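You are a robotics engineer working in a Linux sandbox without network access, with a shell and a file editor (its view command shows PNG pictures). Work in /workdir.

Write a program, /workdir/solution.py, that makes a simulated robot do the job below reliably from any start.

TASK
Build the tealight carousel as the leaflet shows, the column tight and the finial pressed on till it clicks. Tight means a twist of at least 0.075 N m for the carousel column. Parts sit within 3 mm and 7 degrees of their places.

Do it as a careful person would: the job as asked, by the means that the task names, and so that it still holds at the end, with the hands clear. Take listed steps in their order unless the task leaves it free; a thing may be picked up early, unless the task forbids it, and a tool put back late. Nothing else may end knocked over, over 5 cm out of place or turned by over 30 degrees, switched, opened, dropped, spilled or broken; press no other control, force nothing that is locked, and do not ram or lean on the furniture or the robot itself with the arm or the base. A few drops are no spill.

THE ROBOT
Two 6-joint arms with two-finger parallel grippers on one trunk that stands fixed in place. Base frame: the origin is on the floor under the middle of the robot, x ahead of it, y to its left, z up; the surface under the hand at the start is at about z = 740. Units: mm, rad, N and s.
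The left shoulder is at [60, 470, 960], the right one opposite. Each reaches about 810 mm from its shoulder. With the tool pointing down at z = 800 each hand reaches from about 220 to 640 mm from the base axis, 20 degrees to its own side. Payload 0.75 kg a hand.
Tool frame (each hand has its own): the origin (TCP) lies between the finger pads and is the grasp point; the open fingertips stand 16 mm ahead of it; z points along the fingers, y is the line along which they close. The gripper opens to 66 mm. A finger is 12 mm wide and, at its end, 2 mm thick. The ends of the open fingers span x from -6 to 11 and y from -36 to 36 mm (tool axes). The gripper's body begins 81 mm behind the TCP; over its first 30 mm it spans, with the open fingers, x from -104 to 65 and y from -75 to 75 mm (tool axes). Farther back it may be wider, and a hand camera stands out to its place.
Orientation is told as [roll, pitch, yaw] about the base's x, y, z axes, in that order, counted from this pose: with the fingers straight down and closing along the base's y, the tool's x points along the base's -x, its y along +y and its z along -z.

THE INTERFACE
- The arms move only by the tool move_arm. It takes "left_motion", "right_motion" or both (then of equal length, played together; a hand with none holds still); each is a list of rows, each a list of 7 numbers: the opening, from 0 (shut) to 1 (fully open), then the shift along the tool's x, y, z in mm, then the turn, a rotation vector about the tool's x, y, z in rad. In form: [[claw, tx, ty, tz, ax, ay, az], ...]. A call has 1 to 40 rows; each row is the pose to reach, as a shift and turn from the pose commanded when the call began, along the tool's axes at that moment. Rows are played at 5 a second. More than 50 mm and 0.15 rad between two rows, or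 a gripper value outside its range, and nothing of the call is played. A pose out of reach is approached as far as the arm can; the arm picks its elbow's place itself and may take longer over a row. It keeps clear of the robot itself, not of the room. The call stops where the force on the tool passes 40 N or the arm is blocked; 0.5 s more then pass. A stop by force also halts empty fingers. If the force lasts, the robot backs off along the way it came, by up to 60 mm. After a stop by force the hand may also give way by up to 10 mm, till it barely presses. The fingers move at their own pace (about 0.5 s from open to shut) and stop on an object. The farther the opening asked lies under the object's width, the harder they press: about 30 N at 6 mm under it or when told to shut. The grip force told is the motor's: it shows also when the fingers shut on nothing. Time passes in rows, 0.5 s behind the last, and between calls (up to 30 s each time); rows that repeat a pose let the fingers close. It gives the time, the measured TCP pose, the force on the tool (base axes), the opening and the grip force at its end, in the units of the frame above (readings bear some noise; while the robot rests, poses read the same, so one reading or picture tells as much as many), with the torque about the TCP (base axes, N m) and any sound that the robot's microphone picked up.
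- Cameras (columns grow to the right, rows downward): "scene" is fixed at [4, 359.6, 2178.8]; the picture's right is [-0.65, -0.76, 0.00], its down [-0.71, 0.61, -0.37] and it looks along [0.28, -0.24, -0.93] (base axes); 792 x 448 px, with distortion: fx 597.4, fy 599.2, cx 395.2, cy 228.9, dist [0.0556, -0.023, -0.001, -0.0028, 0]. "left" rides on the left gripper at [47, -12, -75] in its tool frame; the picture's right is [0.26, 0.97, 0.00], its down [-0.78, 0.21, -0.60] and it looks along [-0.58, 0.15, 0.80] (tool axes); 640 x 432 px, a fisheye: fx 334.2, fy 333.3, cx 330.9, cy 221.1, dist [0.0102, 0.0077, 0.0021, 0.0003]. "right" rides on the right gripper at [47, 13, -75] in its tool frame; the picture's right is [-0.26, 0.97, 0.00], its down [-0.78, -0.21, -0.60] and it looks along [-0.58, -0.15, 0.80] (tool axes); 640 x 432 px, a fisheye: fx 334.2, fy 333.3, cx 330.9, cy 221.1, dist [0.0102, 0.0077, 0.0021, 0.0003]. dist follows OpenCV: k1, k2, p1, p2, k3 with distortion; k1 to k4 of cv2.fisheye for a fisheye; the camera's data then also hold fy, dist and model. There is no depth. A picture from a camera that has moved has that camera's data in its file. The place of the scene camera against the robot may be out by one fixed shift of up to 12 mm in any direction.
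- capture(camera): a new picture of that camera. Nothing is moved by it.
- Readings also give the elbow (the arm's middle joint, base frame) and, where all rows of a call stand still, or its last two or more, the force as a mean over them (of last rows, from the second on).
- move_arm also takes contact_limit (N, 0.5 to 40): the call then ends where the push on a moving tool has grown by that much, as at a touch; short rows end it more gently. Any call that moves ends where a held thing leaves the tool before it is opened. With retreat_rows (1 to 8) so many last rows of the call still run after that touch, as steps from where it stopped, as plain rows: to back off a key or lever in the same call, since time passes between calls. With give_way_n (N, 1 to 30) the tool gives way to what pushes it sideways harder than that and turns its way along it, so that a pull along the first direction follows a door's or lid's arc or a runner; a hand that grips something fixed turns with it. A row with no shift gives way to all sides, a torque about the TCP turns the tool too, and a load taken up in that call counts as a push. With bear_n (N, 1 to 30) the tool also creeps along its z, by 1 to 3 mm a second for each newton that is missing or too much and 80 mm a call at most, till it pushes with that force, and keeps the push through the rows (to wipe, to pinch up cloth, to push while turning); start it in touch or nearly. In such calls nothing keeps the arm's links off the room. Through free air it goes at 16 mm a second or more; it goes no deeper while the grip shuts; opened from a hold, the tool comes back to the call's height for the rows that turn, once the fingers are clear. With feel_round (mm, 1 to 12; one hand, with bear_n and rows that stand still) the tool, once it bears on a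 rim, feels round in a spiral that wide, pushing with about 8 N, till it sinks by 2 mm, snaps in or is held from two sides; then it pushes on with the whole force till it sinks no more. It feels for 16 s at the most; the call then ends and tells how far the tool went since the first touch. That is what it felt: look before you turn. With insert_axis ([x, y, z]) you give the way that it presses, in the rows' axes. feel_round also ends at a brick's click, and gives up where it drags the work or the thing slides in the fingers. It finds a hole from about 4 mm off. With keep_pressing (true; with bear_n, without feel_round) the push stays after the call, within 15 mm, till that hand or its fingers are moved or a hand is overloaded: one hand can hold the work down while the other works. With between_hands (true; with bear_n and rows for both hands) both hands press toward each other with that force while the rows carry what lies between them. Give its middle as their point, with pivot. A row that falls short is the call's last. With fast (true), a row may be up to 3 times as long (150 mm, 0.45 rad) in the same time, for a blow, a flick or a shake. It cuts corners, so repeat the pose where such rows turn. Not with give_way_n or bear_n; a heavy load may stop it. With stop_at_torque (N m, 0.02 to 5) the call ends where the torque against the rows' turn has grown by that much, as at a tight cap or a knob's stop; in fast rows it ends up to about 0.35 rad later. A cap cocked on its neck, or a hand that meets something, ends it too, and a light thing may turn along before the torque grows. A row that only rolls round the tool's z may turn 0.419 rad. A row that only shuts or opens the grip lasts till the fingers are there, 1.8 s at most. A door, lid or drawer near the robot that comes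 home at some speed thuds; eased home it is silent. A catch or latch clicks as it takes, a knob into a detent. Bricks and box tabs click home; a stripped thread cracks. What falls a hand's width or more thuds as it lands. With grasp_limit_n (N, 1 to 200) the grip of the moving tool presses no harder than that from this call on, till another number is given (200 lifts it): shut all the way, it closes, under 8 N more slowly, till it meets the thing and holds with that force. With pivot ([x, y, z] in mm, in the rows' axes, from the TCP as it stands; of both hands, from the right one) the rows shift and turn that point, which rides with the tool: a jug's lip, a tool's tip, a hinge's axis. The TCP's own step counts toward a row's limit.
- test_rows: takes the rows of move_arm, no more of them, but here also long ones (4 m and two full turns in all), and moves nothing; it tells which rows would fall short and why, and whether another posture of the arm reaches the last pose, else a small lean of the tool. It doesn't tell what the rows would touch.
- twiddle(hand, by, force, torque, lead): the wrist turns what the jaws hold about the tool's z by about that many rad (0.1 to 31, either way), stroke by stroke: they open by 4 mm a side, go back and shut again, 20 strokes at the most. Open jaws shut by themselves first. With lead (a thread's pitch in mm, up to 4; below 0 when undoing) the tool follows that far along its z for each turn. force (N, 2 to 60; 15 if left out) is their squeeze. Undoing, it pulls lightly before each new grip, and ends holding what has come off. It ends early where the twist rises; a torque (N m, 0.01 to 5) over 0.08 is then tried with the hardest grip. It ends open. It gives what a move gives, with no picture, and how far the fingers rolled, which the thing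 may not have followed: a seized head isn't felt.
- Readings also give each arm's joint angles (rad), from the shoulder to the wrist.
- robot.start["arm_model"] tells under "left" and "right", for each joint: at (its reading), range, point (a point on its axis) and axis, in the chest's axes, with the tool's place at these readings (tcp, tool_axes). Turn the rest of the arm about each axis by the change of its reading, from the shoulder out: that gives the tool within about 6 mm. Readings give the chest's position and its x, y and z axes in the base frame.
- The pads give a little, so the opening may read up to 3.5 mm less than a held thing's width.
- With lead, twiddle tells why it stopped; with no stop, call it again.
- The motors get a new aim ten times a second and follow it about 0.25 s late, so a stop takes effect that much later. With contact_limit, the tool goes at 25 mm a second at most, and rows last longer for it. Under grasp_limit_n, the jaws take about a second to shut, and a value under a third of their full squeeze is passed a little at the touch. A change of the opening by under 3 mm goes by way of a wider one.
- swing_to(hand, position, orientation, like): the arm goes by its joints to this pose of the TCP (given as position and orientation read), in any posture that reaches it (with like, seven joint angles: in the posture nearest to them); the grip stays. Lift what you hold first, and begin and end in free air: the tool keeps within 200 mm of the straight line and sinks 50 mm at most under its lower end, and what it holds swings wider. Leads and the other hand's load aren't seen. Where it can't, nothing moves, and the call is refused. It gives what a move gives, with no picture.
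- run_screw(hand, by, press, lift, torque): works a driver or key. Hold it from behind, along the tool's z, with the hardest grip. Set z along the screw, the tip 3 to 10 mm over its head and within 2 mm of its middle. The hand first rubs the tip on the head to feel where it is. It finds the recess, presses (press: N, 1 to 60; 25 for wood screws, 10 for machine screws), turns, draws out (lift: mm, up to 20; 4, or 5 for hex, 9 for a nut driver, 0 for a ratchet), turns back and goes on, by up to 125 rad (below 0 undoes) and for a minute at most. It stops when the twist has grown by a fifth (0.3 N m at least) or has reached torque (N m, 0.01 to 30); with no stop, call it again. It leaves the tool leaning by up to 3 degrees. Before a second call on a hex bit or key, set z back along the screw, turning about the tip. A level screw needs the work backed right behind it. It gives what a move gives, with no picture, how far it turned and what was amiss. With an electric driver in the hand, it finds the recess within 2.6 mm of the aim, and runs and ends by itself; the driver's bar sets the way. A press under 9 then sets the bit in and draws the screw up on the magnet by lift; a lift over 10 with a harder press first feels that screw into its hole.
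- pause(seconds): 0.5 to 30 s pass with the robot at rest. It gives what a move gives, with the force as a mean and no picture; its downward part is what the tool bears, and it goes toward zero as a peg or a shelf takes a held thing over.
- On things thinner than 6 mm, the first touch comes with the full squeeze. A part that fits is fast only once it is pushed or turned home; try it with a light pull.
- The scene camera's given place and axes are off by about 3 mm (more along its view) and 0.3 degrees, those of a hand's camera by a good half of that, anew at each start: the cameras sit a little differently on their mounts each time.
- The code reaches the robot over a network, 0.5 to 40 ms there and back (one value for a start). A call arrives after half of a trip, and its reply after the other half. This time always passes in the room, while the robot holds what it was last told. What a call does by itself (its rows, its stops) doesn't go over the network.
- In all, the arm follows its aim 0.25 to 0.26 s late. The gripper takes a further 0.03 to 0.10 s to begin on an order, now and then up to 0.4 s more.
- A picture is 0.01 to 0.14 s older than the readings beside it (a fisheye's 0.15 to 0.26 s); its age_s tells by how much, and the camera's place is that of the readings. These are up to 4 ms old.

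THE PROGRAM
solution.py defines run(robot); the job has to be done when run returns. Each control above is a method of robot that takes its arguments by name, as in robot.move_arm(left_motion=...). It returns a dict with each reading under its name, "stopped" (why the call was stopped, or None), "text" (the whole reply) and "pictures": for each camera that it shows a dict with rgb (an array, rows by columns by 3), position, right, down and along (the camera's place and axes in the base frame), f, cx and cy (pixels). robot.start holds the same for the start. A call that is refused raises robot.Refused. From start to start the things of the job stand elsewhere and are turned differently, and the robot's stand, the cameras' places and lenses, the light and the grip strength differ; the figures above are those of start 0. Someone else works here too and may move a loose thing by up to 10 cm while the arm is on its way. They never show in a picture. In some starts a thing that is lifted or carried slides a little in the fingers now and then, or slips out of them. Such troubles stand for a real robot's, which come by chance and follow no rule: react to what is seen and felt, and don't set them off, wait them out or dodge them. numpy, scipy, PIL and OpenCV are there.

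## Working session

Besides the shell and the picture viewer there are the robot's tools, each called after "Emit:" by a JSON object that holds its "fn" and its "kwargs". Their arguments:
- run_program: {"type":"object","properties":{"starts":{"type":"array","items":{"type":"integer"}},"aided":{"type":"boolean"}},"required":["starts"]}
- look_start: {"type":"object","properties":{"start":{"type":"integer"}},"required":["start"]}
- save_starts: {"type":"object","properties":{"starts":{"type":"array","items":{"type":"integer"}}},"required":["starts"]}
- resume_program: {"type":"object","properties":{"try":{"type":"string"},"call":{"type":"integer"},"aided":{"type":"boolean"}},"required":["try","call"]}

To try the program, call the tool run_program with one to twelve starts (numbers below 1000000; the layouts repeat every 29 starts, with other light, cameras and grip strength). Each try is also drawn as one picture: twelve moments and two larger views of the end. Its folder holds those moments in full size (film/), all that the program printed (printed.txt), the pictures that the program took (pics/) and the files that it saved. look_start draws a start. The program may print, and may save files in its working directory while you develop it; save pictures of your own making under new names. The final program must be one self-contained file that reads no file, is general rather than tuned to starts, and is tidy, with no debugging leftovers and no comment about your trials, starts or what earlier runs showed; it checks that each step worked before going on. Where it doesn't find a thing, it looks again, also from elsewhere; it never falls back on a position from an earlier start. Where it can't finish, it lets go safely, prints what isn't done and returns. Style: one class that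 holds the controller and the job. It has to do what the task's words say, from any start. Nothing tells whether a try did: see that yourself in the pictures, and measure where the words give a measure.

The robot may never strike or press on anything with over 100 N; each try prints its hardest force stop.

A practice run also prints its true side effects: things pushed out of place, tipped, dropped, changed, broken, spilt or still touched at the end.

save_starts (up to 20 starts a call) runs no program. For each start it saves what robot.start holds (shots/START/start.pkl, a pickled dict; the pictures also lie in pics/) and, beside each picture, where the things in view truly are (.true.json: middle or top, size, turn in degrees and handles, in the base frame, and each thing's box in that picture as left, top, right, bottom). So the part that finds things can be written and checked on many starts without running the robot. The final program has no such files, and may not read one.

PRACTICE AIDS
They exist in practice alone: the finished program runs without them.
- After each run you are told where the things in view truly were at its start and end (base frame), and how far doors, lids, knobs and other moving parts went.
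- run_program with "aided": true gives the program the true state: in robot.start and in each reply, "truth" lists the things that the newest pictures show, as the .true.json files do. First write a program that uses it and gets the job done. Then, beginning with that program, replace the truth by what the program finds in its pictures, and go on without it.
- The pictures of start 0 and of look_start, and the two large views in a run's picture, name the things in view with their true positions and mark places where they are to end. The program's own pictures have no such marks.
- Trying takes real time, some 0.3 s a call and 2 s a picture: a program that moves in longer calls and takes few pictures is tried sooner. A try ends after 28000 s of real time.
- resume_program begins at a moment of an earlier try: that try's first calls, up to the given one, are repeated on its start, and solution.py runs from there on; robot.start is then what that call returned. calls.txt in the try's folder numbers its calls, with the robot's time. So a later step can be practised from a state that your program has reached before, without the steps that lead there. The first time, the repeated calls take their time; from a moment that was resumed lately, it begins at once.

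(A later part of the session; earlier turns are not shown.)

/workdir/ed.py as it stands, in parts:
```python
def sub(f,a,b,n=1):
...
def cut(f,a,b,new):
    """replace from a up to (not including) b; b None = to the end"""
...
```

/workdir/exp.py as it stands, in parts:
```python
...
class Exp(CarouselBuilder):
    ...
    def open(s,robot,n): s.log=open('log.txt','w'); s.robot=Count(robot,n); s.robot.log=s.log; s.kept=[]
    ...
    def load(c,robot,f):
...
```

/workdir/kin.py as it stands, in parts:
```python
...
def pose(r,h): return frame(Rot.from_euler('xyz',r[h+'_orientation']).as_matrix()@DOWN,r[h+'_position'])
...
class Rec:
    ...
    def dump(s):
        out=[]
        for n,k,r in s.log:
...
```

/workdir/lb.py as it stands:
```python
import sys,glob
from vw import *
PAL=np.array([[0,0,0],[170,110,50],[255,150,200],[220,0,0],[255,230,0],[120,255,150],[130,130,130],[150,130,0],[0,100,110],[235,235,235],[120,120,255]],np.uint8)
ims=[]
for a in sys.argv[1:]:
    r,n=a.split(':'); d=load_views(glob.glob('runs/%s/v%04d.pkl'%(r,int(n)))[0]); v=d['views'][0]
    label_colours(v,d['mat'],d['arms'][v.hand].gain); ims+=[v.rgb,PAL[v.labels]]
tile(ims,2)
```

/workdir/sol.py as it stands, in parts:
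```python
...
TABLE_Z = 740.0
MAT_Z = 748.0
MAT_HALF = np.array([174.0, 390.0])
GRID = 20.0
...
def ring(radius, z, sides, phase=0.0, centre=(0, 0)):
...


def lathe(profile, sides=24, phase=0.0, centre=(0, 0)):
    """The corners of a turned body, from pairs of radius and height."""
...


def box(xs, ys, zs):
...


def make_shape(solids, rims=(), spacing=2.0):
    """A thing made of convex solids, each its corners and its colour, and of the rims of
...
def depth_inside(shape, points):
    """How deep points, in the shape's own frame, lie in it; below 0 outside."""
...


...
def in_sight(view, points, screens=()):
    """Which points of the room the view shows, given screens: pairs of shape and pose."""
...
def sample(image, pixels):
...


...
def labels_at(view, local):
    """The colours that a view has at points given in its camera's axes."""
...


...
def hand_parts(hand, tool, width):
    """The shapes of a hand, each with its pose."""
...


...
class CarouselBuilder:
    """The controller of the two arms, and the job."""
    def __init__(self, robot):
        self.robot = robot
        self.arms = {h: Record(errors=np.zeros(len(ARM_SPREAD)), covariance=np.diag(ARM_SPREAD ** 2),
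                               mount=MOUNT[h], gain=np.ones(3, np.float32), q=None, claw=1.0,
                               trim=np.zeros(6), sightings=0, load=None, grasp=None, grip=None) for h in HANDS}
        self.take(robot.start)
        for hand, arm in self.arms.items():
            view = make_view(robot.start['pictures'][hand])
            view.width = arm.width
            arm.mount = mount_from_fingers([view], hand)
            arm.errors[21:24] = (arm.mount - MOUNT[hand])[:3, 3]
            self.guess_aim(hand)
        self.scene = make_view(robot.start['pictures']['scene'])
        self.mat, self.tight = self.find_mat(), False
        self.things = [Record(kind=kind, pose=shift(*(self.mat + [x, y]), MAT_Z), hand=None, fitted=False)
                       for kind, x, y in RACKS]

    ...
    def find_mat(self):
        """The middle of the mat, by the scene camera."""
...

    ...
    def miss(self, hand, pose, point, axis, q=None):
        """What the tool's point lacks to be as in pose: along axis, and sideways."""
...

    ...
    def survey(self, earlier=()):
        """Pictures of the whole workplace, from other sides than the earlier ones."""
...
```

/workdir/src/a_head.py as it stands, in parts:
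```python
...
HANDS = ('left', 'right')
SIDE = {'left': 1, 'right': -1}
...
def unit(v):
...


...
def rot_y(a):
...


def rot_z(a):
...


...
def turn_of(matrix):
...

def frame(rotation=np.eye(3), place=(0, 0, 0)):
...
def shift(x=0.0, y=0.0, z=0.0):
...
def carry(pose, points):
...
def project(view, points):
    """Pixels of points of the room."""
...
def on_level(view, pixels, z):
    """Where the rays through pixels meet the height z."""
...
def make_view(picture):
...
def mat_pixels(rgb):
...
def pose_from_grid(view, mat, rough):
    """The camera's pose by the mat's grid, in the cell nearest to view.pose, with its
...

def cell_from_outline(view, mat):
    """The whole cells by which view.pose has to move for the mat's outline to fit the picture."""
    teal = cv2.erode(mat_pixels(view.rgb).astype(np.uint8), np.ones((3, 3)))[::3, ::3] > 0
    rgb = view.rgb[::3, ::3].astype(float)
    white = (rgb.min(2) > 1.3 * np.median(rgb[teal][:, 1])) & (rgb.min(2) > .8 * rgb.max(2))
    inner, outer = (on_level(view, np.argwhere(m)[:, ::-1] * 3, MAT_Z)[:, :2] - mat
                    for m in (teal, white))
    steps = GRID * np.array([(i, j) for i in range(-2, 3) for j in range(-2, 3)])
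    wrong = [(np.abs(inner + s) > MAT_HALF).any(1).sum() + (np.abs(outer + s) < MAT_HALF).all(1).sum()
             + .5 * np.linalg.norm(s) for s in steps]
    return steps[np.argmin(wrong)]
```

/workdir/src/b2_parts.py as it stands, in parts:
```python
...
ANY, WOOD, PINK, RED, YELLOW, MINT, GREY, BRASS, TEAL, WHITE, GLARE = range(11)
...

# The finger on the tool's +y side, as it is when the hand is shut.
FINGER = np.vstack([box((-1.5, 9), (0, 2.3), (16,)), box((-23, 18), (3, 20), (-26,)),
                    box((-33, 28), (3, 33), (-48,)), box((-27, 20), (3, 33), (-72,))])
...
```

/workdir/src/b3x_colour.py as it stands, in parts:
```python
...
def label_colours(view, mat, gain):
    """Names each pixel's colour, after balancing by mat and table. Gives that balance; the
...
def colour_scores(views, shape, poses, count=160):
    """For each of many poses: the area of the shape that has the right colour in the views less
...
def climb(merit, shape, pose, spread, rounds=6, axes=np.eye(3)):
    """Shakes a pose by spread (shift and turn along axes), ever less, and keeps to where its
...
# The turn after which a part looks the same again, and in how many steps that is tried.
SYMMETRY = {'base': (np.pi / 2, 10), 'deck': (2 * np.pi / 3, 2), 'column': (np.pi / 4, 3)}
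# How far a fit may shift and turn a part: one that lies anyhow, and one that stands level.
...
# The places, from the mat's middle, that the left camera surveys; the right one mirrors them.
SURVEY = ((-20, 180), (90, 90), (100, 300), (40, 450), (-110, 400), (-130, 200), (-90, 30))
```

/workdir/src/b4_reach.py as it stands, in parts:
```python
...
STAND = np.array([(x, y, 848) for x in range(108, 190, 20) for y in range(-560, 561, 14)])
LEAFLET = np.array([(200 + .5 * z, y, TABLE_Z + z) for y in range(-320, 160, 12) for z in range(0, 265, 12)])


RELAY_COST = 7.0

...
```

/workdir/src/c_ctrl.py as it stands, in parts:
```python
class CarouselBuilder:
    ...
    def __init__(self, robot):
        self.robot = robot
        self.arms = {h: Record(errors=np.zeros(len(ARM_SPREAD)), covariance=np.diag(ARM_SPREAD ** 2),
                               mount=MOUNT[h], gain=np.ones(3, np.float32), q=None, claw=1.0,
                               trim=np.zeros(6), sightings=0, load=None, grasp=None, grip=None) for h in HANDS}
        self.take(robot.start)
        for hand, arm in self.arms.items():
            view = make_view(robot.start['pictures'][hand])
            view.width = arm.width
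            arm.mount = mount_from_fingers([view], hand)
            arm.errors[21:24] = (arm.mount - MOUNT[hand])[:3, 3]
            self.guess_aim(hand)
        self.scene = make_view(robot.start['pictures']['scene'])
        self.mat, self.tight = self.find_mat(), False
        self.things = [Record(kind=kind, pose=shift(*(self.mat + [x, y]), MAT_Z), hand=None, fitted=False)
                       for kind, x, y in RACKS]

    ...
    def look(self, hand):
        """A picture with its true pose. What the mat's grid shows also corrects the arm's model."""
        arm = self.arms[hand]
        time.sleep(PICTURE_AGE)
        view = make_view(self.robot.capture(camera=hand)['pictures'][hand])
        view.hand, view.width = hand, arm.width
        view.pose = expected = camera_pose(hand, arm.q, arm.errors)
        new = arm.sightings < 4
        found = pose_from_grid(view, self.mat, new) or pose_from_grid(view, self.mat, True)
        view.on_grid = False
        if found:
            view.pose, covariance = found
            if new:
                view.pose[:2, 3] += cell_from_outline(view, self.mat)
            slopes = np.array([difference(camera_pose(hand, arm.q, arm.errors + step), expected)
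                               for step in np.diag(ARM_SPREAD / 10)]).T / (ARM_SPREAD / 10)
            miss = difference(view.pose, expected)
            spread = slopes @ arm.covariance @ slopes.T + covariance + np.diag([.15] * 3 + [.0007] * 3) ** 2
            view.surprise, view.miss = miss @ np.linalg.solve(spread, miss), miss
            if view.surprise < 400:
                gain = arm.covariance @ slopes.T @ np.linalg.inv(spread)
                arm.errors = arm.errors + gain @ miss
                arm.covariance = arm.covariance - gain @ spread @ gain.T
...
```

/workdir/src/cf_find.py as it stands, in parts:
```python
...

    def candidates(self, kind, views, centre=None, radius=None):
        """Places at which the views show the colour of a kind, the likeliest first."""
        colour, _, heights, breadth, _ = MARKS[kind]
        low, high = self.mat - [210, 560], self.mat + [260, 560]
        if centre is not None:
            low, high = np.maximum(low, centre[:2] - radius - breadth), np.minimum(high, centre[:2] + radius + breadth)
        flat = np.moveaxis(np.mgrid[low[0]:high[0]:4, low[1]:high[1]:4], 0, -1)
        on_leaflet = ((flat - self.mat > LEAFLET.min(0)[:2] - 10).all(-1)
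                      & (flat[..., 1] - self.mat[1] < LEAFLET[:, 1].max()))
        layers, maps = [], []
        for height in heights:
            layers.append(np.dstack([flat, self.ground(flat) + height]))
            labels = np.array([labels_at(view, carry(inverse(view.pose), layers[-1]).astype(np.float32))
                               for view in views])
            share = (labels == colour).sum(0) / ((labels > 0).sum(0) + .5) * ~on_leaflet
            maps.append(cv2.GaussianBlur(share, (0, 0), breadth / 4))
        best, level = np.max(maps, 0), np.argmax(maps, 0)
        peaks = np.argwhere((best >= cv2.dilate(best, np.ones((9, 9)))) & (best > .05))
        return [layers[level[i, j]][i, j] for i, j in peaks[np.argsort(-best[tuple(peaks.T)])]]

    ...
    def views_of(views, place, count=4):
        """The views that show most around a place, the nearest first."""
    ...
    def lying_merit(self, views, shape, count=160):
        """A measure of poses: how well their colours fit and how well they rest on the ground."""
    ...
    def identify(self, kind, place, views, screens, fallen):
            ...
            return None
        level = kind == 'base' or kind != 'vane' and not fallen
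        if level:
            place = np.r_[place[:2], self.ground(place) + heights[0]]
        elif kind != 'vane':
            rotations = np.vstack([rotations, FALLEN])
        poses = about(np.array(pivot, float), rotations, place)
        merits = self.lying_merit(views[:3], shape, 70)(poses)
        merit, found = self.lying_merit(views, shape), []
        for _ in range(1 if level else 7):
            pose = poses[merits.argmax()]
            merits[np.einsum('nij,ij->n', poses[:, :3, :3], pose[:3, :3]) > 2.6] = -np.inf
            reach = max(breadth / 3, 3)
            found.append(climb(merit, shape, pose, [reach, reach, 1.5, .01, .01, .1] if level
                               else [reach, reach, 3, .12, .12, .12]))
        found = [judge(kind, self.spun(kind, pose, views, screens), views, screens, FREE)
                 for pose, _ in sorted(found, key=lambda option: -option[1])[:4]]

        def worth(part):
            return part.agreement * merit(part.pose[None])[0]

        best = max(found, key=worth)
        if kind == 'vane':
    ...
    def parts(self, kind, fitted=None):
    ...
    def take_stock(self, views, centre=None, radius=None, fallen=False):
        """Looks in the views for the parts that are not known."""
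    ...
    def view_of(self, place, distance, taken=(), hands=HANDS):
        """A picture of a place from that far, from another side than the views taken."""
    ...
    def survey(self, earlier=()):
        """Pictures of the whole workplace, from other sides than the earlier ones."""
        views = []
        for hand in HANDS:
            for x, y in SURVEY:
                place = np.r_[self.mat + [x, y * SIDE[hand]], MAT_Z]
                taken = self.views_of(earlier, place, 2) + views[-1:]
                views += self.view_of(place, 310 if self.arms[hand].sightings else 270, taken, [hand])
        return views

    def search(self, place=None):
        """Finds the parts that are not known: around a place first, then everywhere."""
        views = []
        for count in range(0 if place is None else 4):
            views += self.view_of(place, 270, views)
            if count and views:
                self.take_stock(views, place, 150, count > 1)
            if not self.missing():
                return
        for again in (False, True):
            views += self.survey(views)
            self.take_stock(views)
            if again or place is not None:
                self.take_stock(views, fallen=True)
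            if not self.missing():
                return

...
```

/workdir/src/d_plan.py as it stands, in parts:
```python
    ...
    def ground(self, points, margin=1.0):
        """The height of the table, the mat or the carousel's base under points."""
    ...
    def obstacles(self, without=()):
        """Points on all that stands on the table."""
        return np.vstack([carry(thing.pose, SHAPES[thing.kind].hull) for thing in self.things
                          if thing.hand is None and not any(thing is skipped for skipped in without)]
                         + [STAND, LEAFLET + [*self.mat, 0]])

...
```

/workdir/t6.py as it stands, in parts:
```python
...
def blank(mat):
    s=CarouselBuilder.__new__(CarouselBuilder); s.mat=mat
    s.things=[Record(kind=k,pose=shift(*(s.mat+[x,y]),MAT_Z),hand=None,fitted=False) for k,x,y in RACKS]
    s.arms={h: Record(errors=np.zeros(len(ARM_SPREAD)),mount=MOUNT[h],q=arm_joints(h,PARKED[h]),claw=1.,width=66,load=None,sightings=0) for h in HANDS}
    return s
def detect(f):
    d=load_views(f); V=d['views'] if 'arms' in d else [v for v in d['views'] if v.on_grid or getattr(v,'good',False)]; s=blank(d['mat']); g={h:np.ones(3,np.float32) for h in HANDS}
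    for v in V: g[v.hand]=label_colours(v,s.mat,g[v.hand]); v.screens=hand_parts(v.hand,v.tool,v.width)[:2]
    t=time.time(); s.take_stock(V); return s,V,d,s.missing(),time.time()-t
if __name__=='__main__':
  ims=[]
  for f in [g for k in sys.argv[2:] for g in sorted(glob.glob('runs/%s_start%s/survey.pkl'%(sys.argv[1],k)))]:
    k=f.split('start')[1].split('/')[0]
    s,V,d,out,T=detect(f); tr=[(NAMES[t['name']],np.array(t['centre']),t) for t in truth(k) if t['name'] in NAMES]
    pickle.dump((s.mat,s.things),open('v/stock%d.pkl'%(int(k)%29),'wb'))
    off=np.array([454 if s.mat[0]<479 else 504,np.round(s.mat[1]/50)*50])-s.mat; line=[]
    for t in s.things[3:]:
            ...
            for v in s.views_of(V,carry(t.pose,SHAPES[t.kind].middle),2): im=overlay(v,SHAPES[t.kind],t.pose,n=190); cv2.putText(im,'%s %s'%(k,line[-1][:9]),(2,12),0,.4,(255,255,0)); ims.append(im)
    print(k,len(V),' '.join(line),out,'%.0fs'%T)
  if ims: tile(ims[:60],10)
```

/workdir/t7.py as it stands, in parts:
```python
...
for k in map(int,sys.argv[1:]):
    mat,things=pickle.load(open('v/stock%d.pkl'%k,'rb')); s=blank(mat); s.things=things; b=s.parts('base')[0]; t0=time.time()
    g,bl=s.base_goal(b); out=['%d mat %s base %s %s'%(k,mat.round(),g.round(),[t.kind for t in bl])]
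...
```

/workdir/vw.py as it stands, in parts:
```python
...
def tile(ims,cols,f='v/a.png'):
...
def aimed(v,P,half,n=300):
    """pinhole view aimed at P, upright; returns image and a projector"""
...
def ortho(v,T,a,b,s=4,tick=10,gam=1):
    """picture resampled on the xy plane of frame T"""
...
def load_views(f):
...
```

View /workdir/v/a.png

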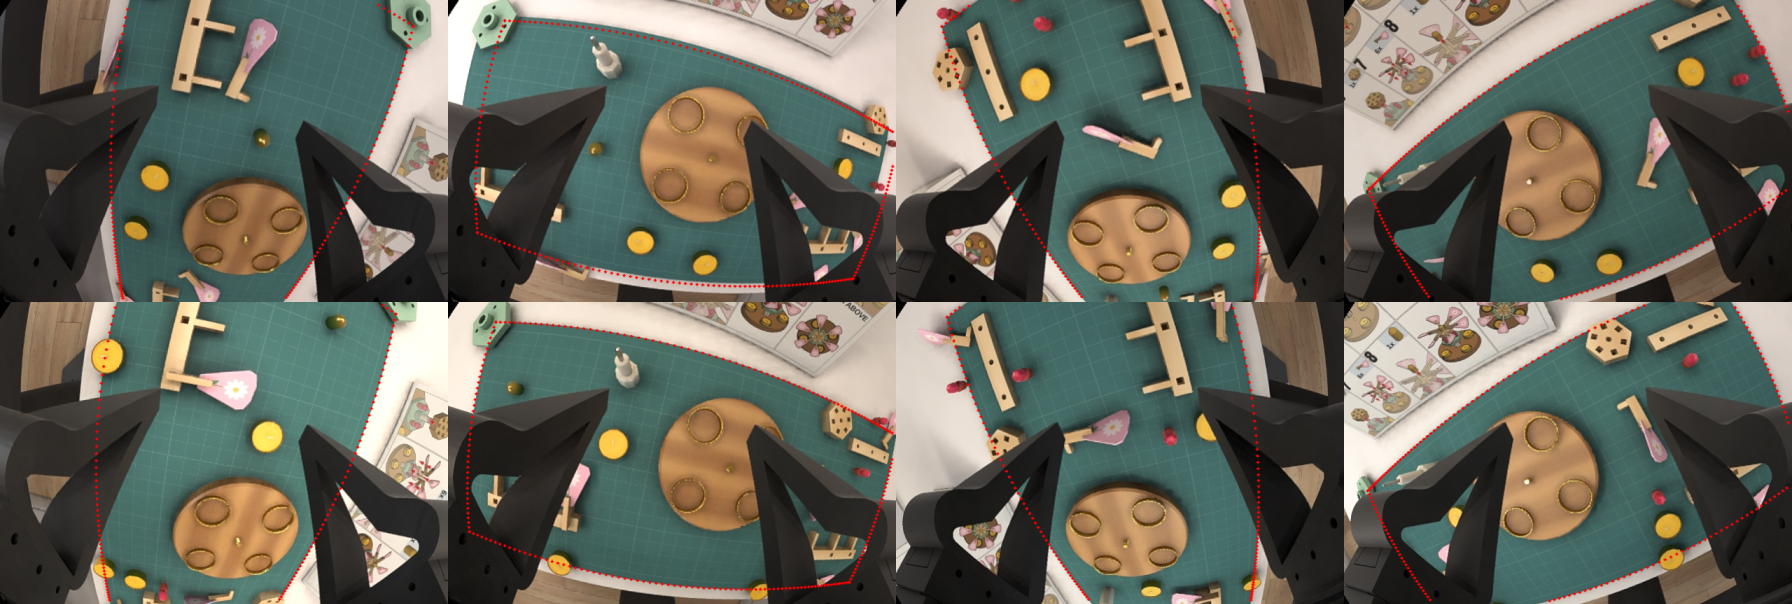

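```bash
cd /workdir && cat > t9.py <<'E'
from vw import *
import sys,glob
def table(view, mat):
    teal = cv2.erode(mat_pixels(view.rgb).astype(np.uint8), np.ones((3, 3)))[::3, ::3] > 0
    rgb = view.rgb[::3, ::3].astype(float)
    white = (rgb.min(2) > 1.3 * np.median(rgb[teal][:, 1])) & (rgb.min(2) > .8 * rgb.max(2))
    inner, outer = (on_level(view, np.argwhere(m)[:, ::-1] * 3, MAT_Z)[:, :2] - mat for m in (teal, white))
    steps = GRID * np.array([(i, j) for i in range(-2, 3) for j in range(-2, 3)])
    wrong = np.array([(np.abs(inner + s) > MAT_HALF).any(1).sum() + (np.abs(outer + s) < MAT_HALF).all(1).sum() for s in steps])
    o=np.argsort(wrong); return steps[o[0]],wrong[o[1]]-wrong[o[0]]
for f in sorted(glob.glob('runs/03[01]_start*/survey.pkl')+glob.glob('runs/008_start*/survey.pkl')):
    d=load_views(f); L=[]
    for i,v in enumerate(d['views']):
        if len(d['views'])==14 and i%7<4:
            s,m=table(v,d['mat']); L.append('%s%4d'%('*' if s.any() else ' ',m)+(' [%2.0f]'%np.linalg.norm(v.miss[:3]) if hasattr(v,'miss') else ' [  ]'))
    print(f[5:16],' '.join(L[:4]),'|',' '.join(L[4:]))
E
python3 t9.py
```

```text
008_start0/  | 
008_start1/  | 
008_start10  | 
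008_start11  | 
008_start2/  | 
008_start3/  | 
008_start4/  | 
008_start5/  | 
008_start6/  | 
008_start7/  | 
008_start8/  | 
008_start9/  | 
030_start12    81 [ 9]   236 [ 1]   373 [ 1]   389 [ 0] |     0 [ 6]   206 [ 3]   460 [ 3]   422 [ 1]
030_start13    93 [13]   181 [ 3]   434 [ 1]   264 [ 2] |    14 [10]   152 [ 1]   347 [ 1]   352 [ 2]
030_start14    68 [ 5]    73 [ 1]   470 [ 1]   100 [ 1] |   164 [ 6]   178 [ 3]   411 [ 1]   347 [ 1]
030_start15    35 [ 4]   222 [ 1]   357 [ 2]   239 [ 2] |     0 [ 9]   275 [ 1]   284 [ 1]   299 [ 1]
030_start16    22 [42] * 132 [41] * 266 [42] *  68 [41] |    48 [ 8]   163 [ 2]   340 [ 2]   344 [ 2]
030_start17   121 [18]   192 [ 2]   118 [ 1]   202 [ 1] |    79 [17]   225 [ 3]   329 [ 1]   285 [ 1]
030_start18    10 [10]   159 [21]   177 [12]    10 [  ] |    42 [10]   192 [ 2]   275 [ 1]   306 [ 1]
030_start19 *   0 [12]   140 [ 1]   464 [ 1]   332 [ 1] |    13 [10]   204 [ 1]   485 [ 0]   383 [ 1]
030_start20   204 [ 6]    81 [ 3]   435 [ 1]    20 [ 1] |     4 [11]    86 [ 1]   333 [ 1]   310 [ 1]
031_start21 *   0 [10]   199 [ 0]   469 [ 1]   391 [ 1] |     9 [ 9]   211 [ 1]   555 [ 1]   418 [ 1]
031_start22    52 [ 9]   201 [ 1]   527 [ 1]   389 [ 1] |     2 [12]   155 [ 2]   357 [ 2]   298 [ 0]
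031_start23     0 [ 5]   202 [ 2]   298 [ 2]   199 [  ] | *   0 [ 4]   176 [ 1]   416 [ 2]   439 [ 1]
031_start24     0 [ 9]    61 [ 1]    62 [ 1]   270 [ 1] |     0 [10]   170 [ 2]   266 [ 1]   244 [ 1]
031_start25    53 [11]   171 [ 2]   387 [ 1]   445 [ 1] |    47 [ 9]   146 [ 2]   433 [ 1]   412 [ 2]
031_start26   165 [14]    33 [ 3]   433 [ 1] *  42 [20] |     7 [ 8]   120 [ 2]   292 [ 1]   196 [ 0]
031_start27    26 [19]    95 [ 2]   326 [ 2]   341 [ 1] |    12 [17]   227 [ 2]   533 [ 1]   369 [  ]
031_start28   258 [19]    74 [ 4]   372 [ 1]    75 [ 0] |   131 [17]   153 [ 1]   404 [ 1]   218 [ 3]
```

```bash
cd /workdir && python3 - <<'E'
from ed import sub,cut
cut('a_head.py',"def cell_from_outline",None,'''def cell_from_outline(views, mat):
    """The whole cells by which the views have to move for the mat's outline to fit them."""
    steps = GRID * np.array([(i, j) for i in range(-2, 3) for j in range(-2, 3)])
    wrong = .5 * np.linalg.norm(steps, axis=1)
    for view in views:
        teal = cv2.erode(mat_pixels(view.rgb).astype(np.uint8), np.ones((3, 3)))[::3, ::3] > 0
        rgb = view.rgb[::3, ::3].astype(float)
        white = (rgb.min(2) > 1.3 * np.median(rgb[teal][:, 1])) & (rgb.min(2) > .8 * rgb.max(2))
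        inner, outer = (on_level(view, np.argwhere(m)[:, ::-1] * 3, MAT_Z)[:, :2] - mat for m in (teal, white))
        wrong += [(np.abs(inner + s) > MAT_HALF).any(1).sum() + (np.abs(outer + s) < MAT_HALF).all(1).sum()
                  for s in steps]
    return steps[wrong.argmin()]
''')
sub('c_ctrl.py',"""        new = arm.sightings < 4
        found = pose_from_grid(view, self.mat, new) or""","""        found = pose_from_grid(view, self.mat, arm.sightings < 4) or""")
sub('c_ctrl.py',"""            if new:
                view.pose[:2, 3] += cell_from_outline(view, self.mat)""","""            if not arm.sightings:
                view.pose[:2, 3] += cell_from_outline([view], self.mat)""")
cut('cf_find.py',"        views = []\n        for hand in HANDS:\n            for x, y in SURVEY","    def search",'''        views = {}
        for hand in (hand for hand in HANDS + HANDS if hand not in views):
            own = []
            for x, y in SURVEY:
                place = np.r_[self.mat + [x, y * SIDE[hand]], MAT_Z]
                own += self.view_of(place, 310, self.views_of(earlier, place, 2) + own[-1:], [hand])
            cells = cell_from_outline([view for view in own if view.on_grid], self.mat)
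            self.arms[hand].errors[16:18] += cells
            if not cells.any():
                views[hand] = own
        return sum(views.values(), [])

''')
sub('b3x_colour.py',"((-20, 180), (90, 90), (100, 300), (40, 450), (-110, 400), (-130, 200), (-90, 30))","((100, 300), (90, 90), (-20, 180), (40, 450), (-110, 400), (-130, 200), (-90, 30))")
E
sh build.sh; cat > t11.py <<'E'
from t6 import *
from lb import PAL
# run start kind x y z : crops + labels of the best views
ims=[]
for a in sys.argv[1:]:
    k,x,y,z,half=a.split(','); f=sorted(glob.glob('runs/*_start%s/survey.pkl'%k))[-1]
    d=load_views(f); V=d['views']; s=blank(d['mat']); g={h:np.ones(3,np.float32) for h in HANDS}
    for v in V: g[v.hand]=label_colours(v,s.mat,g[v.hand])
    off=np.array([454 if s.mat[0]<479 else 504,np.round(s.mat[1]/50)*50])-s.mat
    P=np.array([float(x),float(y),float(z)])-[*off,0]; W=s.views_of(V,P,4); row=[]
    for v in W:
        row.append(aimed(v,P,float(half),200)[0]); row.append(aimed(Record(**{**vars(v),'rgb':PAL[v.labels]}),P,float(half),200)[0])
    ims+=row+[0*row[0]]*(8-len(row))
tile(ims,8)
E
sed -i 's/^ims=\[\]$/ims=[]/; s/^for a in sys.argv\[1:\]:/for a in sys.argv[1:] if __name__=="__main__" else ():/; s/^tile(ims,2)/if ims: tile(ims,2)/' lb.py
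python3 - <<'E'
import pickle,sys,json
sys.path.insert(0,'/workdir')
from t6 import *
for k in (14,15,21,24,25,23,27):
    mat,th=pickle.load(open('v/stock%d.pkl'%k,'rb')); off=np.array([454 if mat[0]<479 else 504,np.round(mat[1]/50)*50,0])-[*mat,0]
    print(k,[(t.kind,(t.pose[:3,3]+off).round()) for t in th if t.kind in('column','hub')+(('vane',) if k==15 else ())],[ (t['name'],t['centre']) for c in('scene','left','right') for t in json.load(open('shots/%d/pics/000_%s.true.json'%(k,c)))['things'] if 'colu' in t['name']])
E
```

```text
14 [('hub', array([ 523., -255.,  748.]))] []
15 [('hub', array([ 633., -156.,  748.])), ('column', array([619., 150., 748.])), ('vane', array([ 375., -116.,  759.])), ('vane', array([505., 420., 745.])), ('vane', array([439., 244., 761.])), ('vane', array([ 383., -189.,  762.])), ('vane', array([677., 341., 761.]))] []
21 [('hub', array([280., 552., 741.])), ('column', array([682., 233., 740.]))] []
24 [('hub', array([ 547., -177.,  748.])), ('column', array([713., 265., 740.]))] []
25 [('hub', array([ 491., -364.,  748.])), ('column', array([675., 209., 740.]))] []
23 [('hub', array([ 509., -507.,  740.])), ('column', array([569., 100., 748.]))] []
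27 [('hub', array([ 599., -192.,  748.])), ('column', array([569., 150., 748.]))] []
```

```bash
cd /workdir && python3 t11.py 21,748,-250,755,50 23,508,-505,755,50 27,598,-192,760,50 23,274,-156,760,35 15,708,-295,750,65 21,682,233,790,70 24,713,265,790,70 25,675,209,790,70
```

```text
(no output)
```

View /workdir/v/a.png

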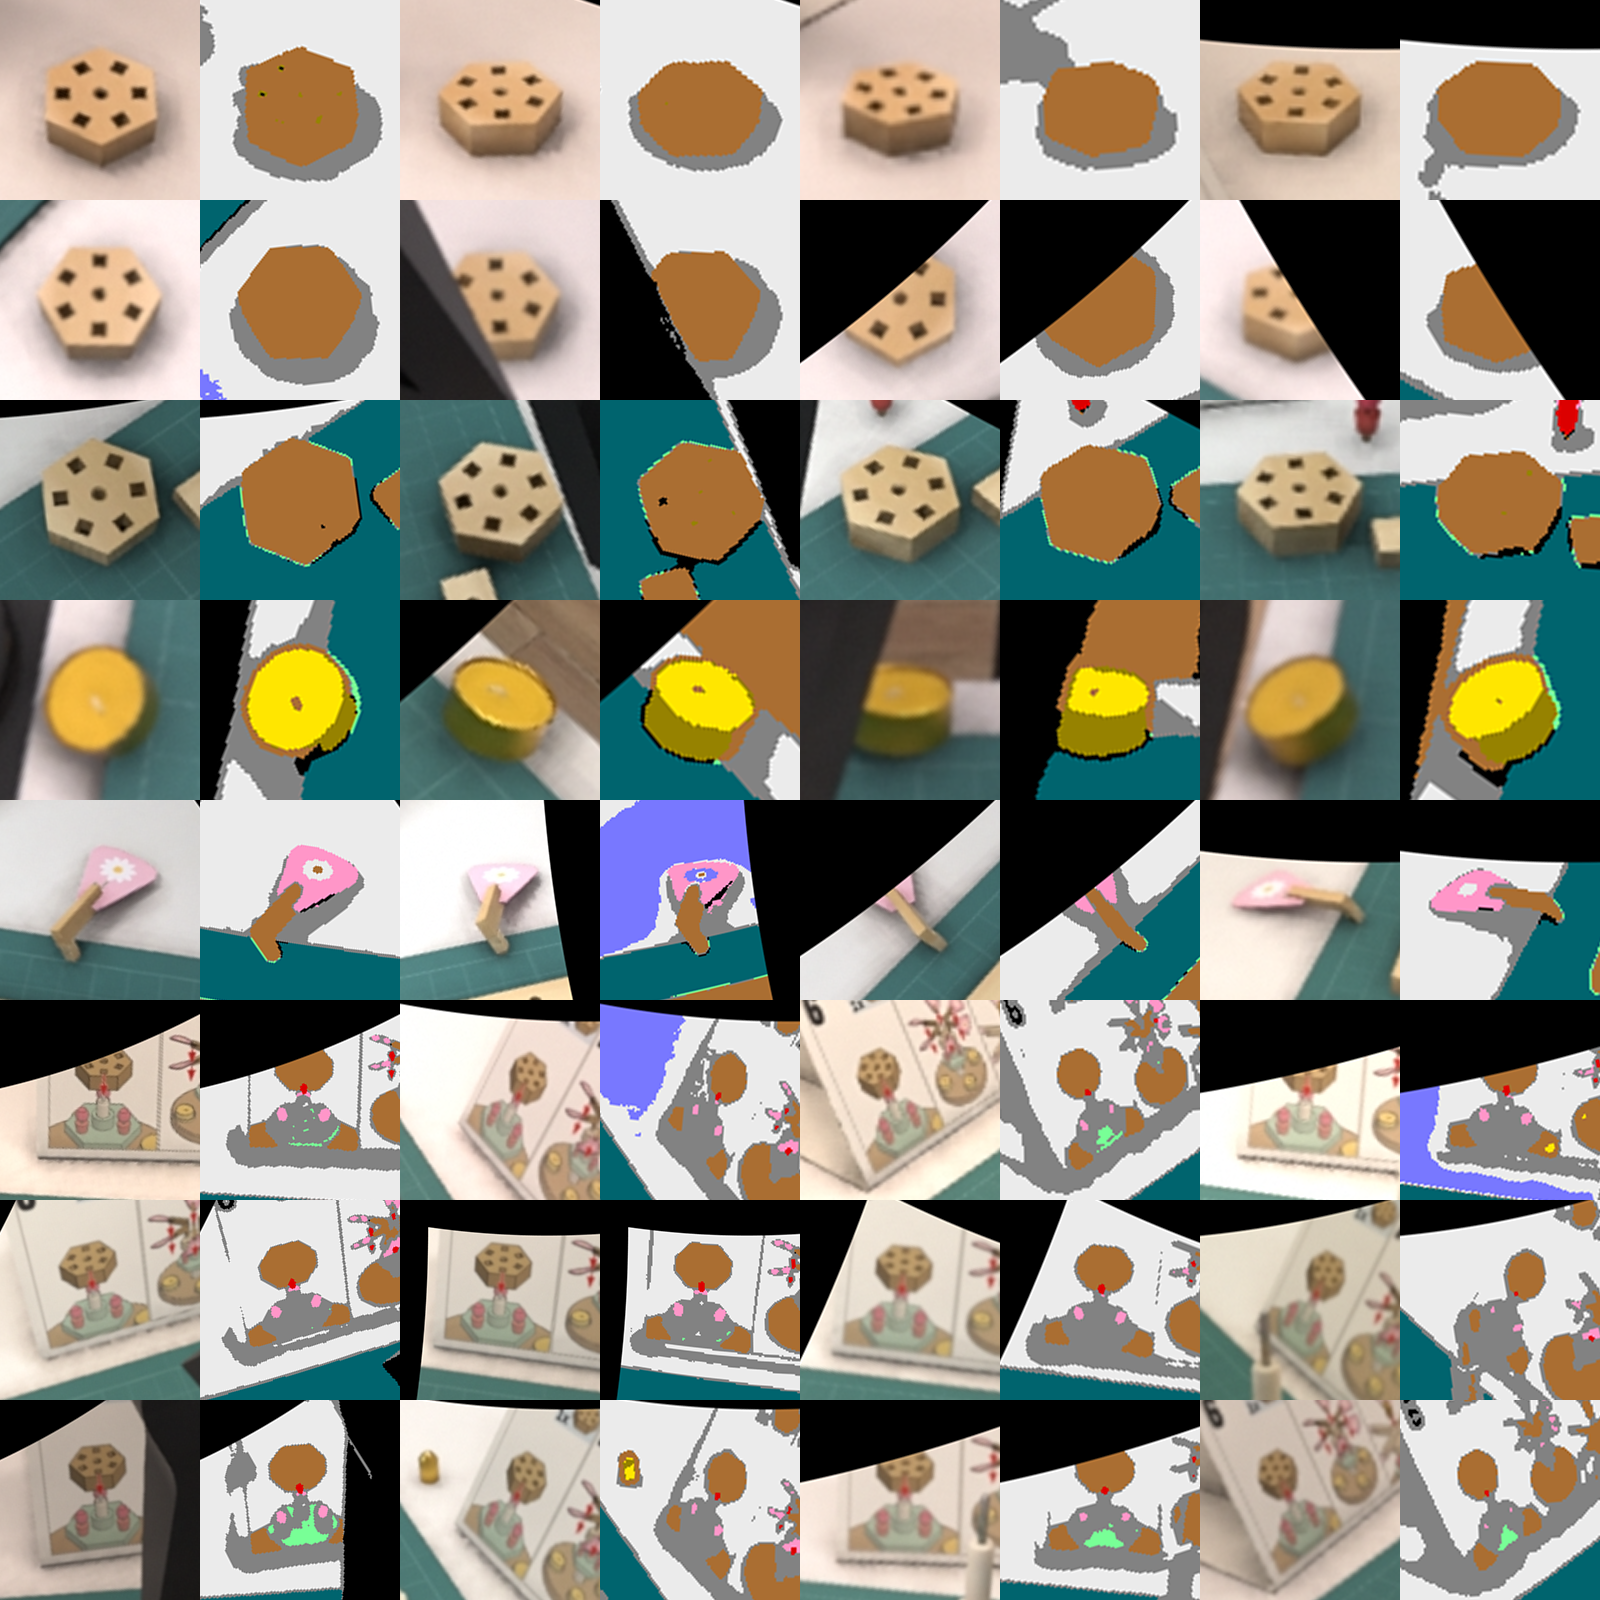

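```bash
cd /workdir && cat > t12.py <<'E'
from vw import *
import pickle
ims=[]
for k in range(29):
    r=pickle.load(open('shots/%d/start.pkl'%k,'rb')); s=CarouselBuilder.__new__(CarouselBuilder); s.scene=v=make_view(r['pictures']['scene']); m=s.find_mat()
    # plane of the leaflet
    ax=unit([.5,0,1]); T=frame(np.c_[[0,-1,0],ax,np.cross([0,-1,0],ax)],[m[0]+207,m[1],740])
    im=ortho(v,T,(-500,500),(-60,300),.3,100); cv2.putText(im,'%d %s'%(k,m.round()),(2,25),0,.45,(0,0,255)); ims.append(im)
tile(ims,5)
E
python3 t12.py
```

```text
(no output)
```

View /workdir/v/a.png

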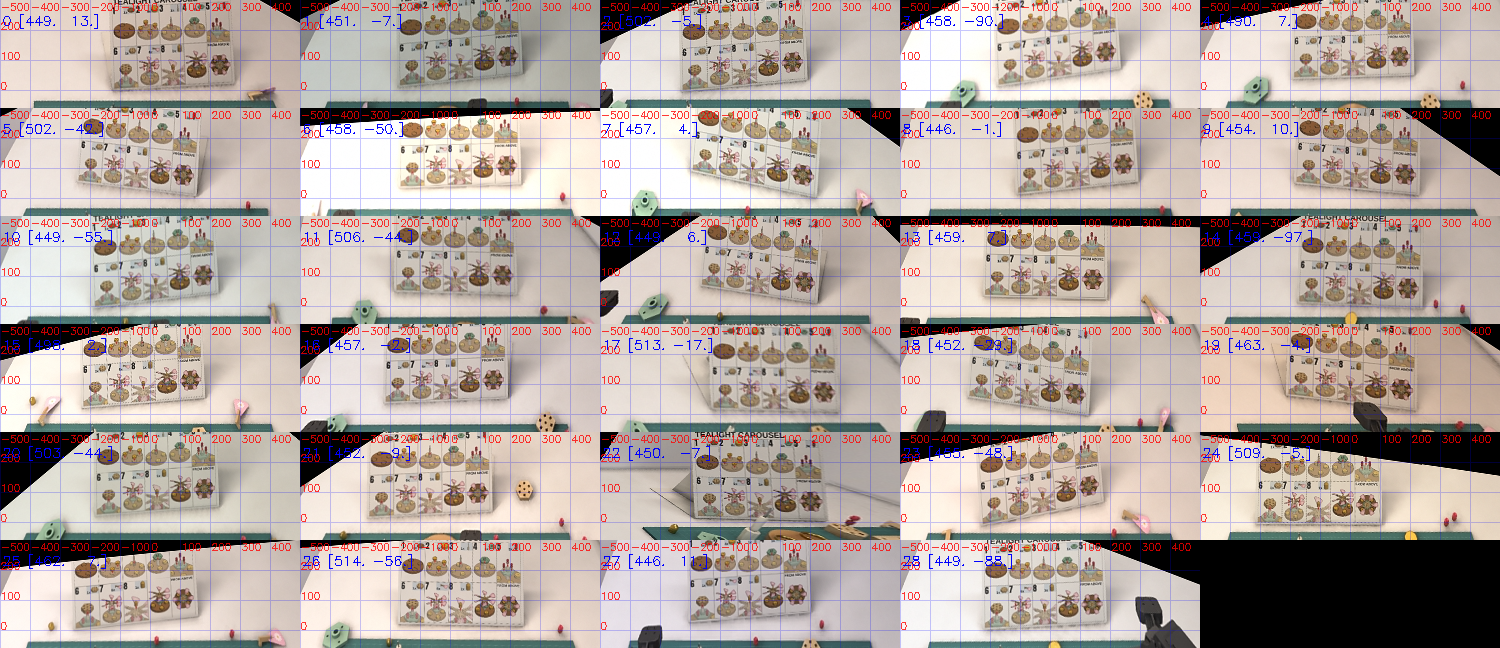

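```bash
cd /workdir && cat > t12.py <<'E'
from t6 import *
from lb import PAL
from scipy.optimize import minimize
d=load_views('runs/030_start13/survey.pkl'); V=d['views']; m=d['mat']; g={h:np.ones(3,np.float32) for h in HANDS}
for v in V: g[v.hand]=label_colours(v,m,g[v.hand]); v.screens=hand_parts(v.hand,v.tool,v.width)[:2]; v.g=cv2.GaussianBlur(v.rgb[...,2].astype(np.float32),(0,0),1.5); v.g=v.g/cv2.GaussianBlur(v.g,(0,0),15)
def T(p): return shift(m[0]+p[0],m[1]+15,740)@frame(rot_z(p[1]/100)@rot_y(p[2]/100))
G=np.array([(0,y,z) for y in range(-190,191,4) for z in range(20,200,4)],float)
def cost(p):
    P=carry(T(p),G); S=np.array([np.where(in_sight(v,P)&(labels_at(v,carry(inverse(v.pose),P))>0),sample(v.g,project(v,P)[None])[0],np.nan) for v in V]); ok=(~np.isnan(S)).sum(0)>2
    return np.nanvar(S[:,ok],0).mean()
best=min(([x,0,l] for x in (205,215,225,235,245) for l in (30,40,50)),key=cost)
r=minimize(cost,best,method='Nelder-Mead',options=dict(initial_simplex=np.vstack([best,best+np.diag([4,2,3])]),xatol=.1,fatol=1e-5)); print(r.x,r.fun)
F=T(r.x)@frame(np.c_[[0,-1,0],[0,0,1],[-1,0,0]]); ims=[]
P=carry(T(r.x),G); o=np.argsort([-(in_sight(v,P)&(labels_at(v,carry(inverse(v.pose),P))>0)).sum() for v in V])
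for i in o[:2]: v=V[i]; ims+=[ortho(v,F,(-240,240),(-20,320),1.6,20),ortho(Record(**{**vars(v),'rgb':PAL[v.labels]}),F,(-240,240),(-20,320),1.6,20)]
tile(ims,2)
E
python3 t12.py
```

```text
[221.25  -2.45  52.64] 0.003906481433659792
```

View /workdir/v/a.png

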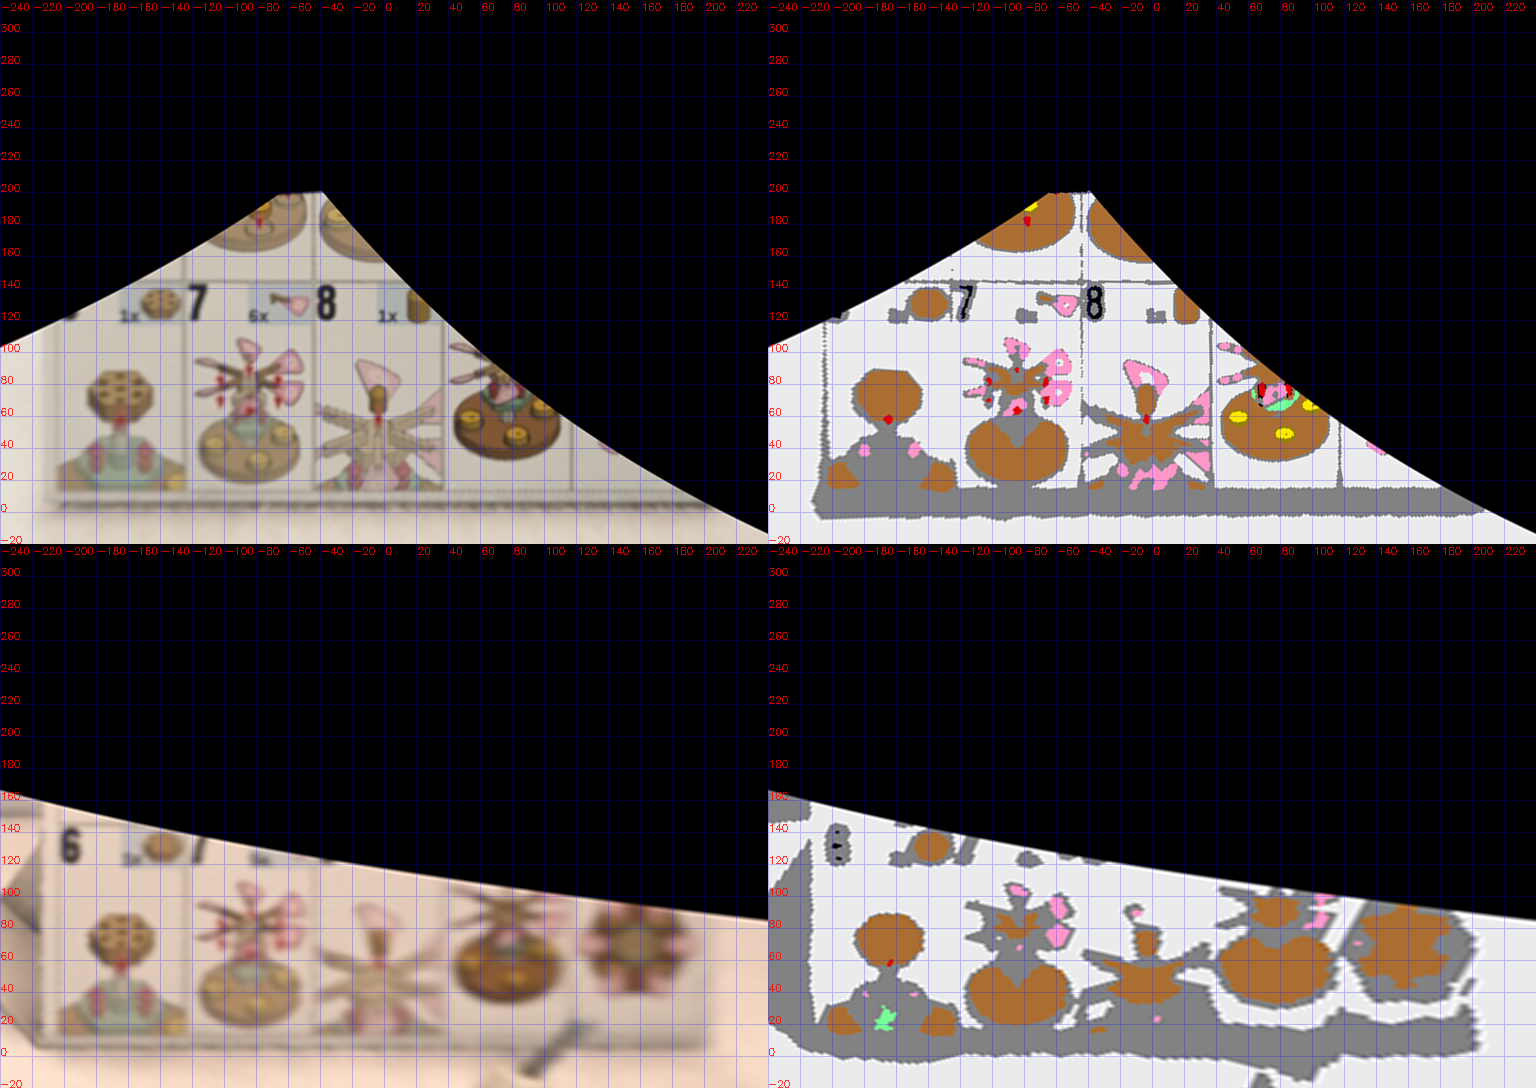

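```bash
cd /workdir && python3 - <<'E'
from ed import sub,cut
cut('b4_reach.py',"LEAFLET = np.array","RELAY_COST","")
sub('b2_parts.py',"\n# The finger on the tool's +y side","""# The leaflet on its stand, and the wooden things drawn in its lower row.
LEAFLET = make_shape([(np.vstack([box((0, 150), (-210, 210), (0,)), box((150,), (-210, 210), (260,))]), ANY)], spacing=6)
FIGURES = make_shape([(carry(frame(rot_y(-np.pi / 3)), lathe([(r, -1), (r, 0)], 12, 0, (x, y))), WOOD)
                      for x, y, r in ((73, 161, 17), (38, 81, 20), (50, 0, 11), (55, -81, 21), (68, -161, 24))])

# The finger on the tool's +y side""")
sub('d_plan.py',"[STAND, LEAFLET + [*self.mat, 0]]","[STAND, carry(self.leaflet, LEAFLET.hull)]")
sub('c_ctrl.py',"        self.things = [Record(kind=kind, pose=shift(*(self.mat + [x, y]), MAT_Z)","        self.leaflet = shift(*(self.mat + [220, 0]), TABLE_Z)\n        self.things = [Record(kind=kind, pose=shift(*(self.mat + [x, y]), MAT_Z)")
sub('cf_find.py',"self.mat + [260, 560]","self.mat + [380, 560]")
cut('cf_find.py',"        on_leaflet = ((flat","        layers, maps","""        on_leaflet = depth_inside(LEAFLET, carry(inverse(self.leaflet[:3, :3].shape and self.leaflet), 0)) if 0 else 0
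""")
sub('cf_find.py',"        on_leaflet = depth_inside(LEAFLET, carry(inverse(self.leaflet[:3, :3].shape and self.leaflet), 0)) if 0 else 0\n","""        by_leaflet = (flat - self.leaflet[:2, 3]) @ self.leaflet[:2, :2]
        on_leaflet = (by_leaflet[..., 0] > -12) & (np.abs(by_leaflet[..., 1]) < 215)
""")
sub('cf_find.py',"    def candidates(","""    def find_leaflet(self, views):
        \"\"\"Finds the leaflet behind the mat by its drawings.\"\"\"
        poses = np.array([frame(rot_z(yaw), [*(self.mat + [x, y]), TABLE_Z]) for x in range(196, 270, 9)
                          for y in range(-120, 121, 10) for yaw in np.linspace(-.2, .2, 9)])
        pose = poses[colour_scores(views, FIGURES, poses, 50)[0].argmax()]
        self.leaflet = climb(lambda poses: colour_scores(views, FIGURES, poses)[0], FIGURES, pose, [5, 5, 0, 0, 0, .03])[0]

    def candidates(""")
sub('cf_find.py',"            views += self.survey(views)\n","            views += self.survey(views)\n            self.find_leaflet(views)\n")
sub('cf_find.py',"""            found.append(climb(merit, shape, pose, [reach, reach, 1.5, .01, .01, .1] if level
                               else [reach, reach, 3, .12, .12, .12]))""","""            found.append(climb(merit, shape, pose, [reach, reach, 1.5, tilt, tilt, .1] if level
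                               else [reach, reach, 3, .12, .12, .12]))""")
sub('cf_find.py',"        merit, found = self.lying_merit(views, shape), []\n","""        merit, found = self.lying_merit(views, shape), []
        tilt = .15 if np.ptp(self.ground(place + ring(shape.radius, 0, 4))) and kind != 'base' else .01
""")
sub('b3x_colour.py',"'column': (np.pi / 4, 3)}","'hub': (np.pi / 3, 3), 'column': (np.pi / 4, 3)}")
s=open('t6.py').read()
s=s.replace("    t=time.time(); s.take_stock(V)","    t=time.time(); s.find_leaflet(V); s.take_stock(V)").replace("s.mat=mat\n","s.mat=mat; s.leaflet=shift(mat[0]+220,mat[1],740)\n")
s=s.replace("pickle.dump((s.mat,s.things)","pickle.dump((s.mat,s.things,s.leaflet)").replace("print(k,len(V),","print(k,len(V),'L',(s.leaflet[:2,3]-s.mat).round(),'%.0f'%(turn_of(s.leaflet[:3,:3])[2]*57),'%.2f'%np.divide(*colour_scores(V,FIGURES,s.leaflet[None]))[0],[(t.pose[:2,3]-s.mat).round() for t in s.parts('column')],")
s=s.replace("; line=[]","; line=[]; b=s.parts('base'); off=np.array([t for n,t,_ in tr if n=='base'][0][:2])-b[0].pose[:2,3] if k=='18' else off")
s=s.replace("glob.glob('runs/%s_start%s/survey.pkl'%(sys.argv[1],k)))]","glob.glob('runs/%s_start%s/survey.pkl'%(sys.argv[1],k)))[-1:]]").replace("tile(ims[:60],10)","tile(ims[:60],10,'v/f%s.png'%sys.argv[2])")
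open('t6.py','w').write(s)
s=open('t7.py').read()
s=s.replace("mat,things=pickle","mat,things,L=pickle").replace("s.things=things;","s.things=things; s.leaflet=L;")
open('t7.py','w').write(s)
E
sh build.sh; (python3 t6.py '0*' 0 1 2 3 4 5 6 7 8 9 10 11 12 13 > v/f1.txt 2>&1) & python3 t6.py '0*' 14 15 17 19 20 21 22 23 24 25 26 27 28 > v/f2.txt 2>&1; wait; cat v/f1.txt v/f2.txt
```

```text
0 14 L [209. -81.] 2 0.85 [array([ 255., -306.])] co45(e0 t5/0 a0.22 s0.91) [] 14s
1 10 L [226. -33.] 4 0.88 [array([115., 150.])] va56(e5 t29/3 a0.59 s0.54) [] 18s
2 11 L [210.  16.] 4 0.88 [array([115., 150.])] va84(e3 t31/31 a0.94 s0.75) [] 13s
3 12 L [233. -30.] 6 0.89 [array([115., 150.])]  [] 16s
4 8 L [237.  -8.] 0 0.89 []  ['column'] 14s
5 6 L [224.  52.] -6 0.88 [array([115., 150.])]  [] 11s
6 14 L [232. -35.] 0 0.84 [array([115., 150.])]  [] 15s
7 9 L [236. -11.] -12 0.88 [array([115., 150.])]  [] 12s
8 11 L [227. -95.] 4 0.88 [array([116., 150.])]  [] 17s
9 7 L [223. -19.] -5 0.89 [array([115., 150.])]  [] 12s
10 8 L [214. -23.] 5 0.86 [array([ 290., -237.])] te78(e5 t22/24 a0.90 s0.73) co47(e0 t1/0 a0.28 s0.80) [] 12s
11 11 L [232. -25.] -2 0.89 []  ['column'] 17s
12 14 L [233. -15.] -8 0.83 [array([116., 150.])] tu58(e3 t15/0 a0.52 s0.73) [] 15s
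13 14 L [220.  17.] -2 0.86 [array([116., 150.])]  [] 14s
14 14 L [199. -33.] -4 0.87 []  ['column'] 13s
15 14 L [230.  21.] 4 0.81 [array([115., 150.])]  [] 15s
17 14 L [207. -80.] -2 0.85 [array([115., 150.])]  [] 14s
19 14 L [232. -10.] -7 0.86 [array([116., 150.])]  [] 15s
20 14 L [227. -21.] 3 0.87 [array([115., 150.])]  [] 17s
21 14 L [219.  69.] 1 0.85 []  ['column'] 14s
22 14 L [207. -30.] -2 0.85 [array([116., 150.])]  [] 14s
23 14 L [221.  23.] 9 0.83 [array([115., 150.])]  [] 15s
24 14 L [193. 105.] -1 0.78 []  ['column'] 14s
25 14 L [219.  46.] 5 0.84 [array([115., 150.])]  [] 14s
26 14 L [211. -34.] -1 0.83 []  ['column'] 13s
27 14 L [236.   1.] 3 0.89 [array([115., 150.])]  [] 14s
28 14 L [211.  17.] 2 0.82 [array([115., 150.])]  [] 16s
```

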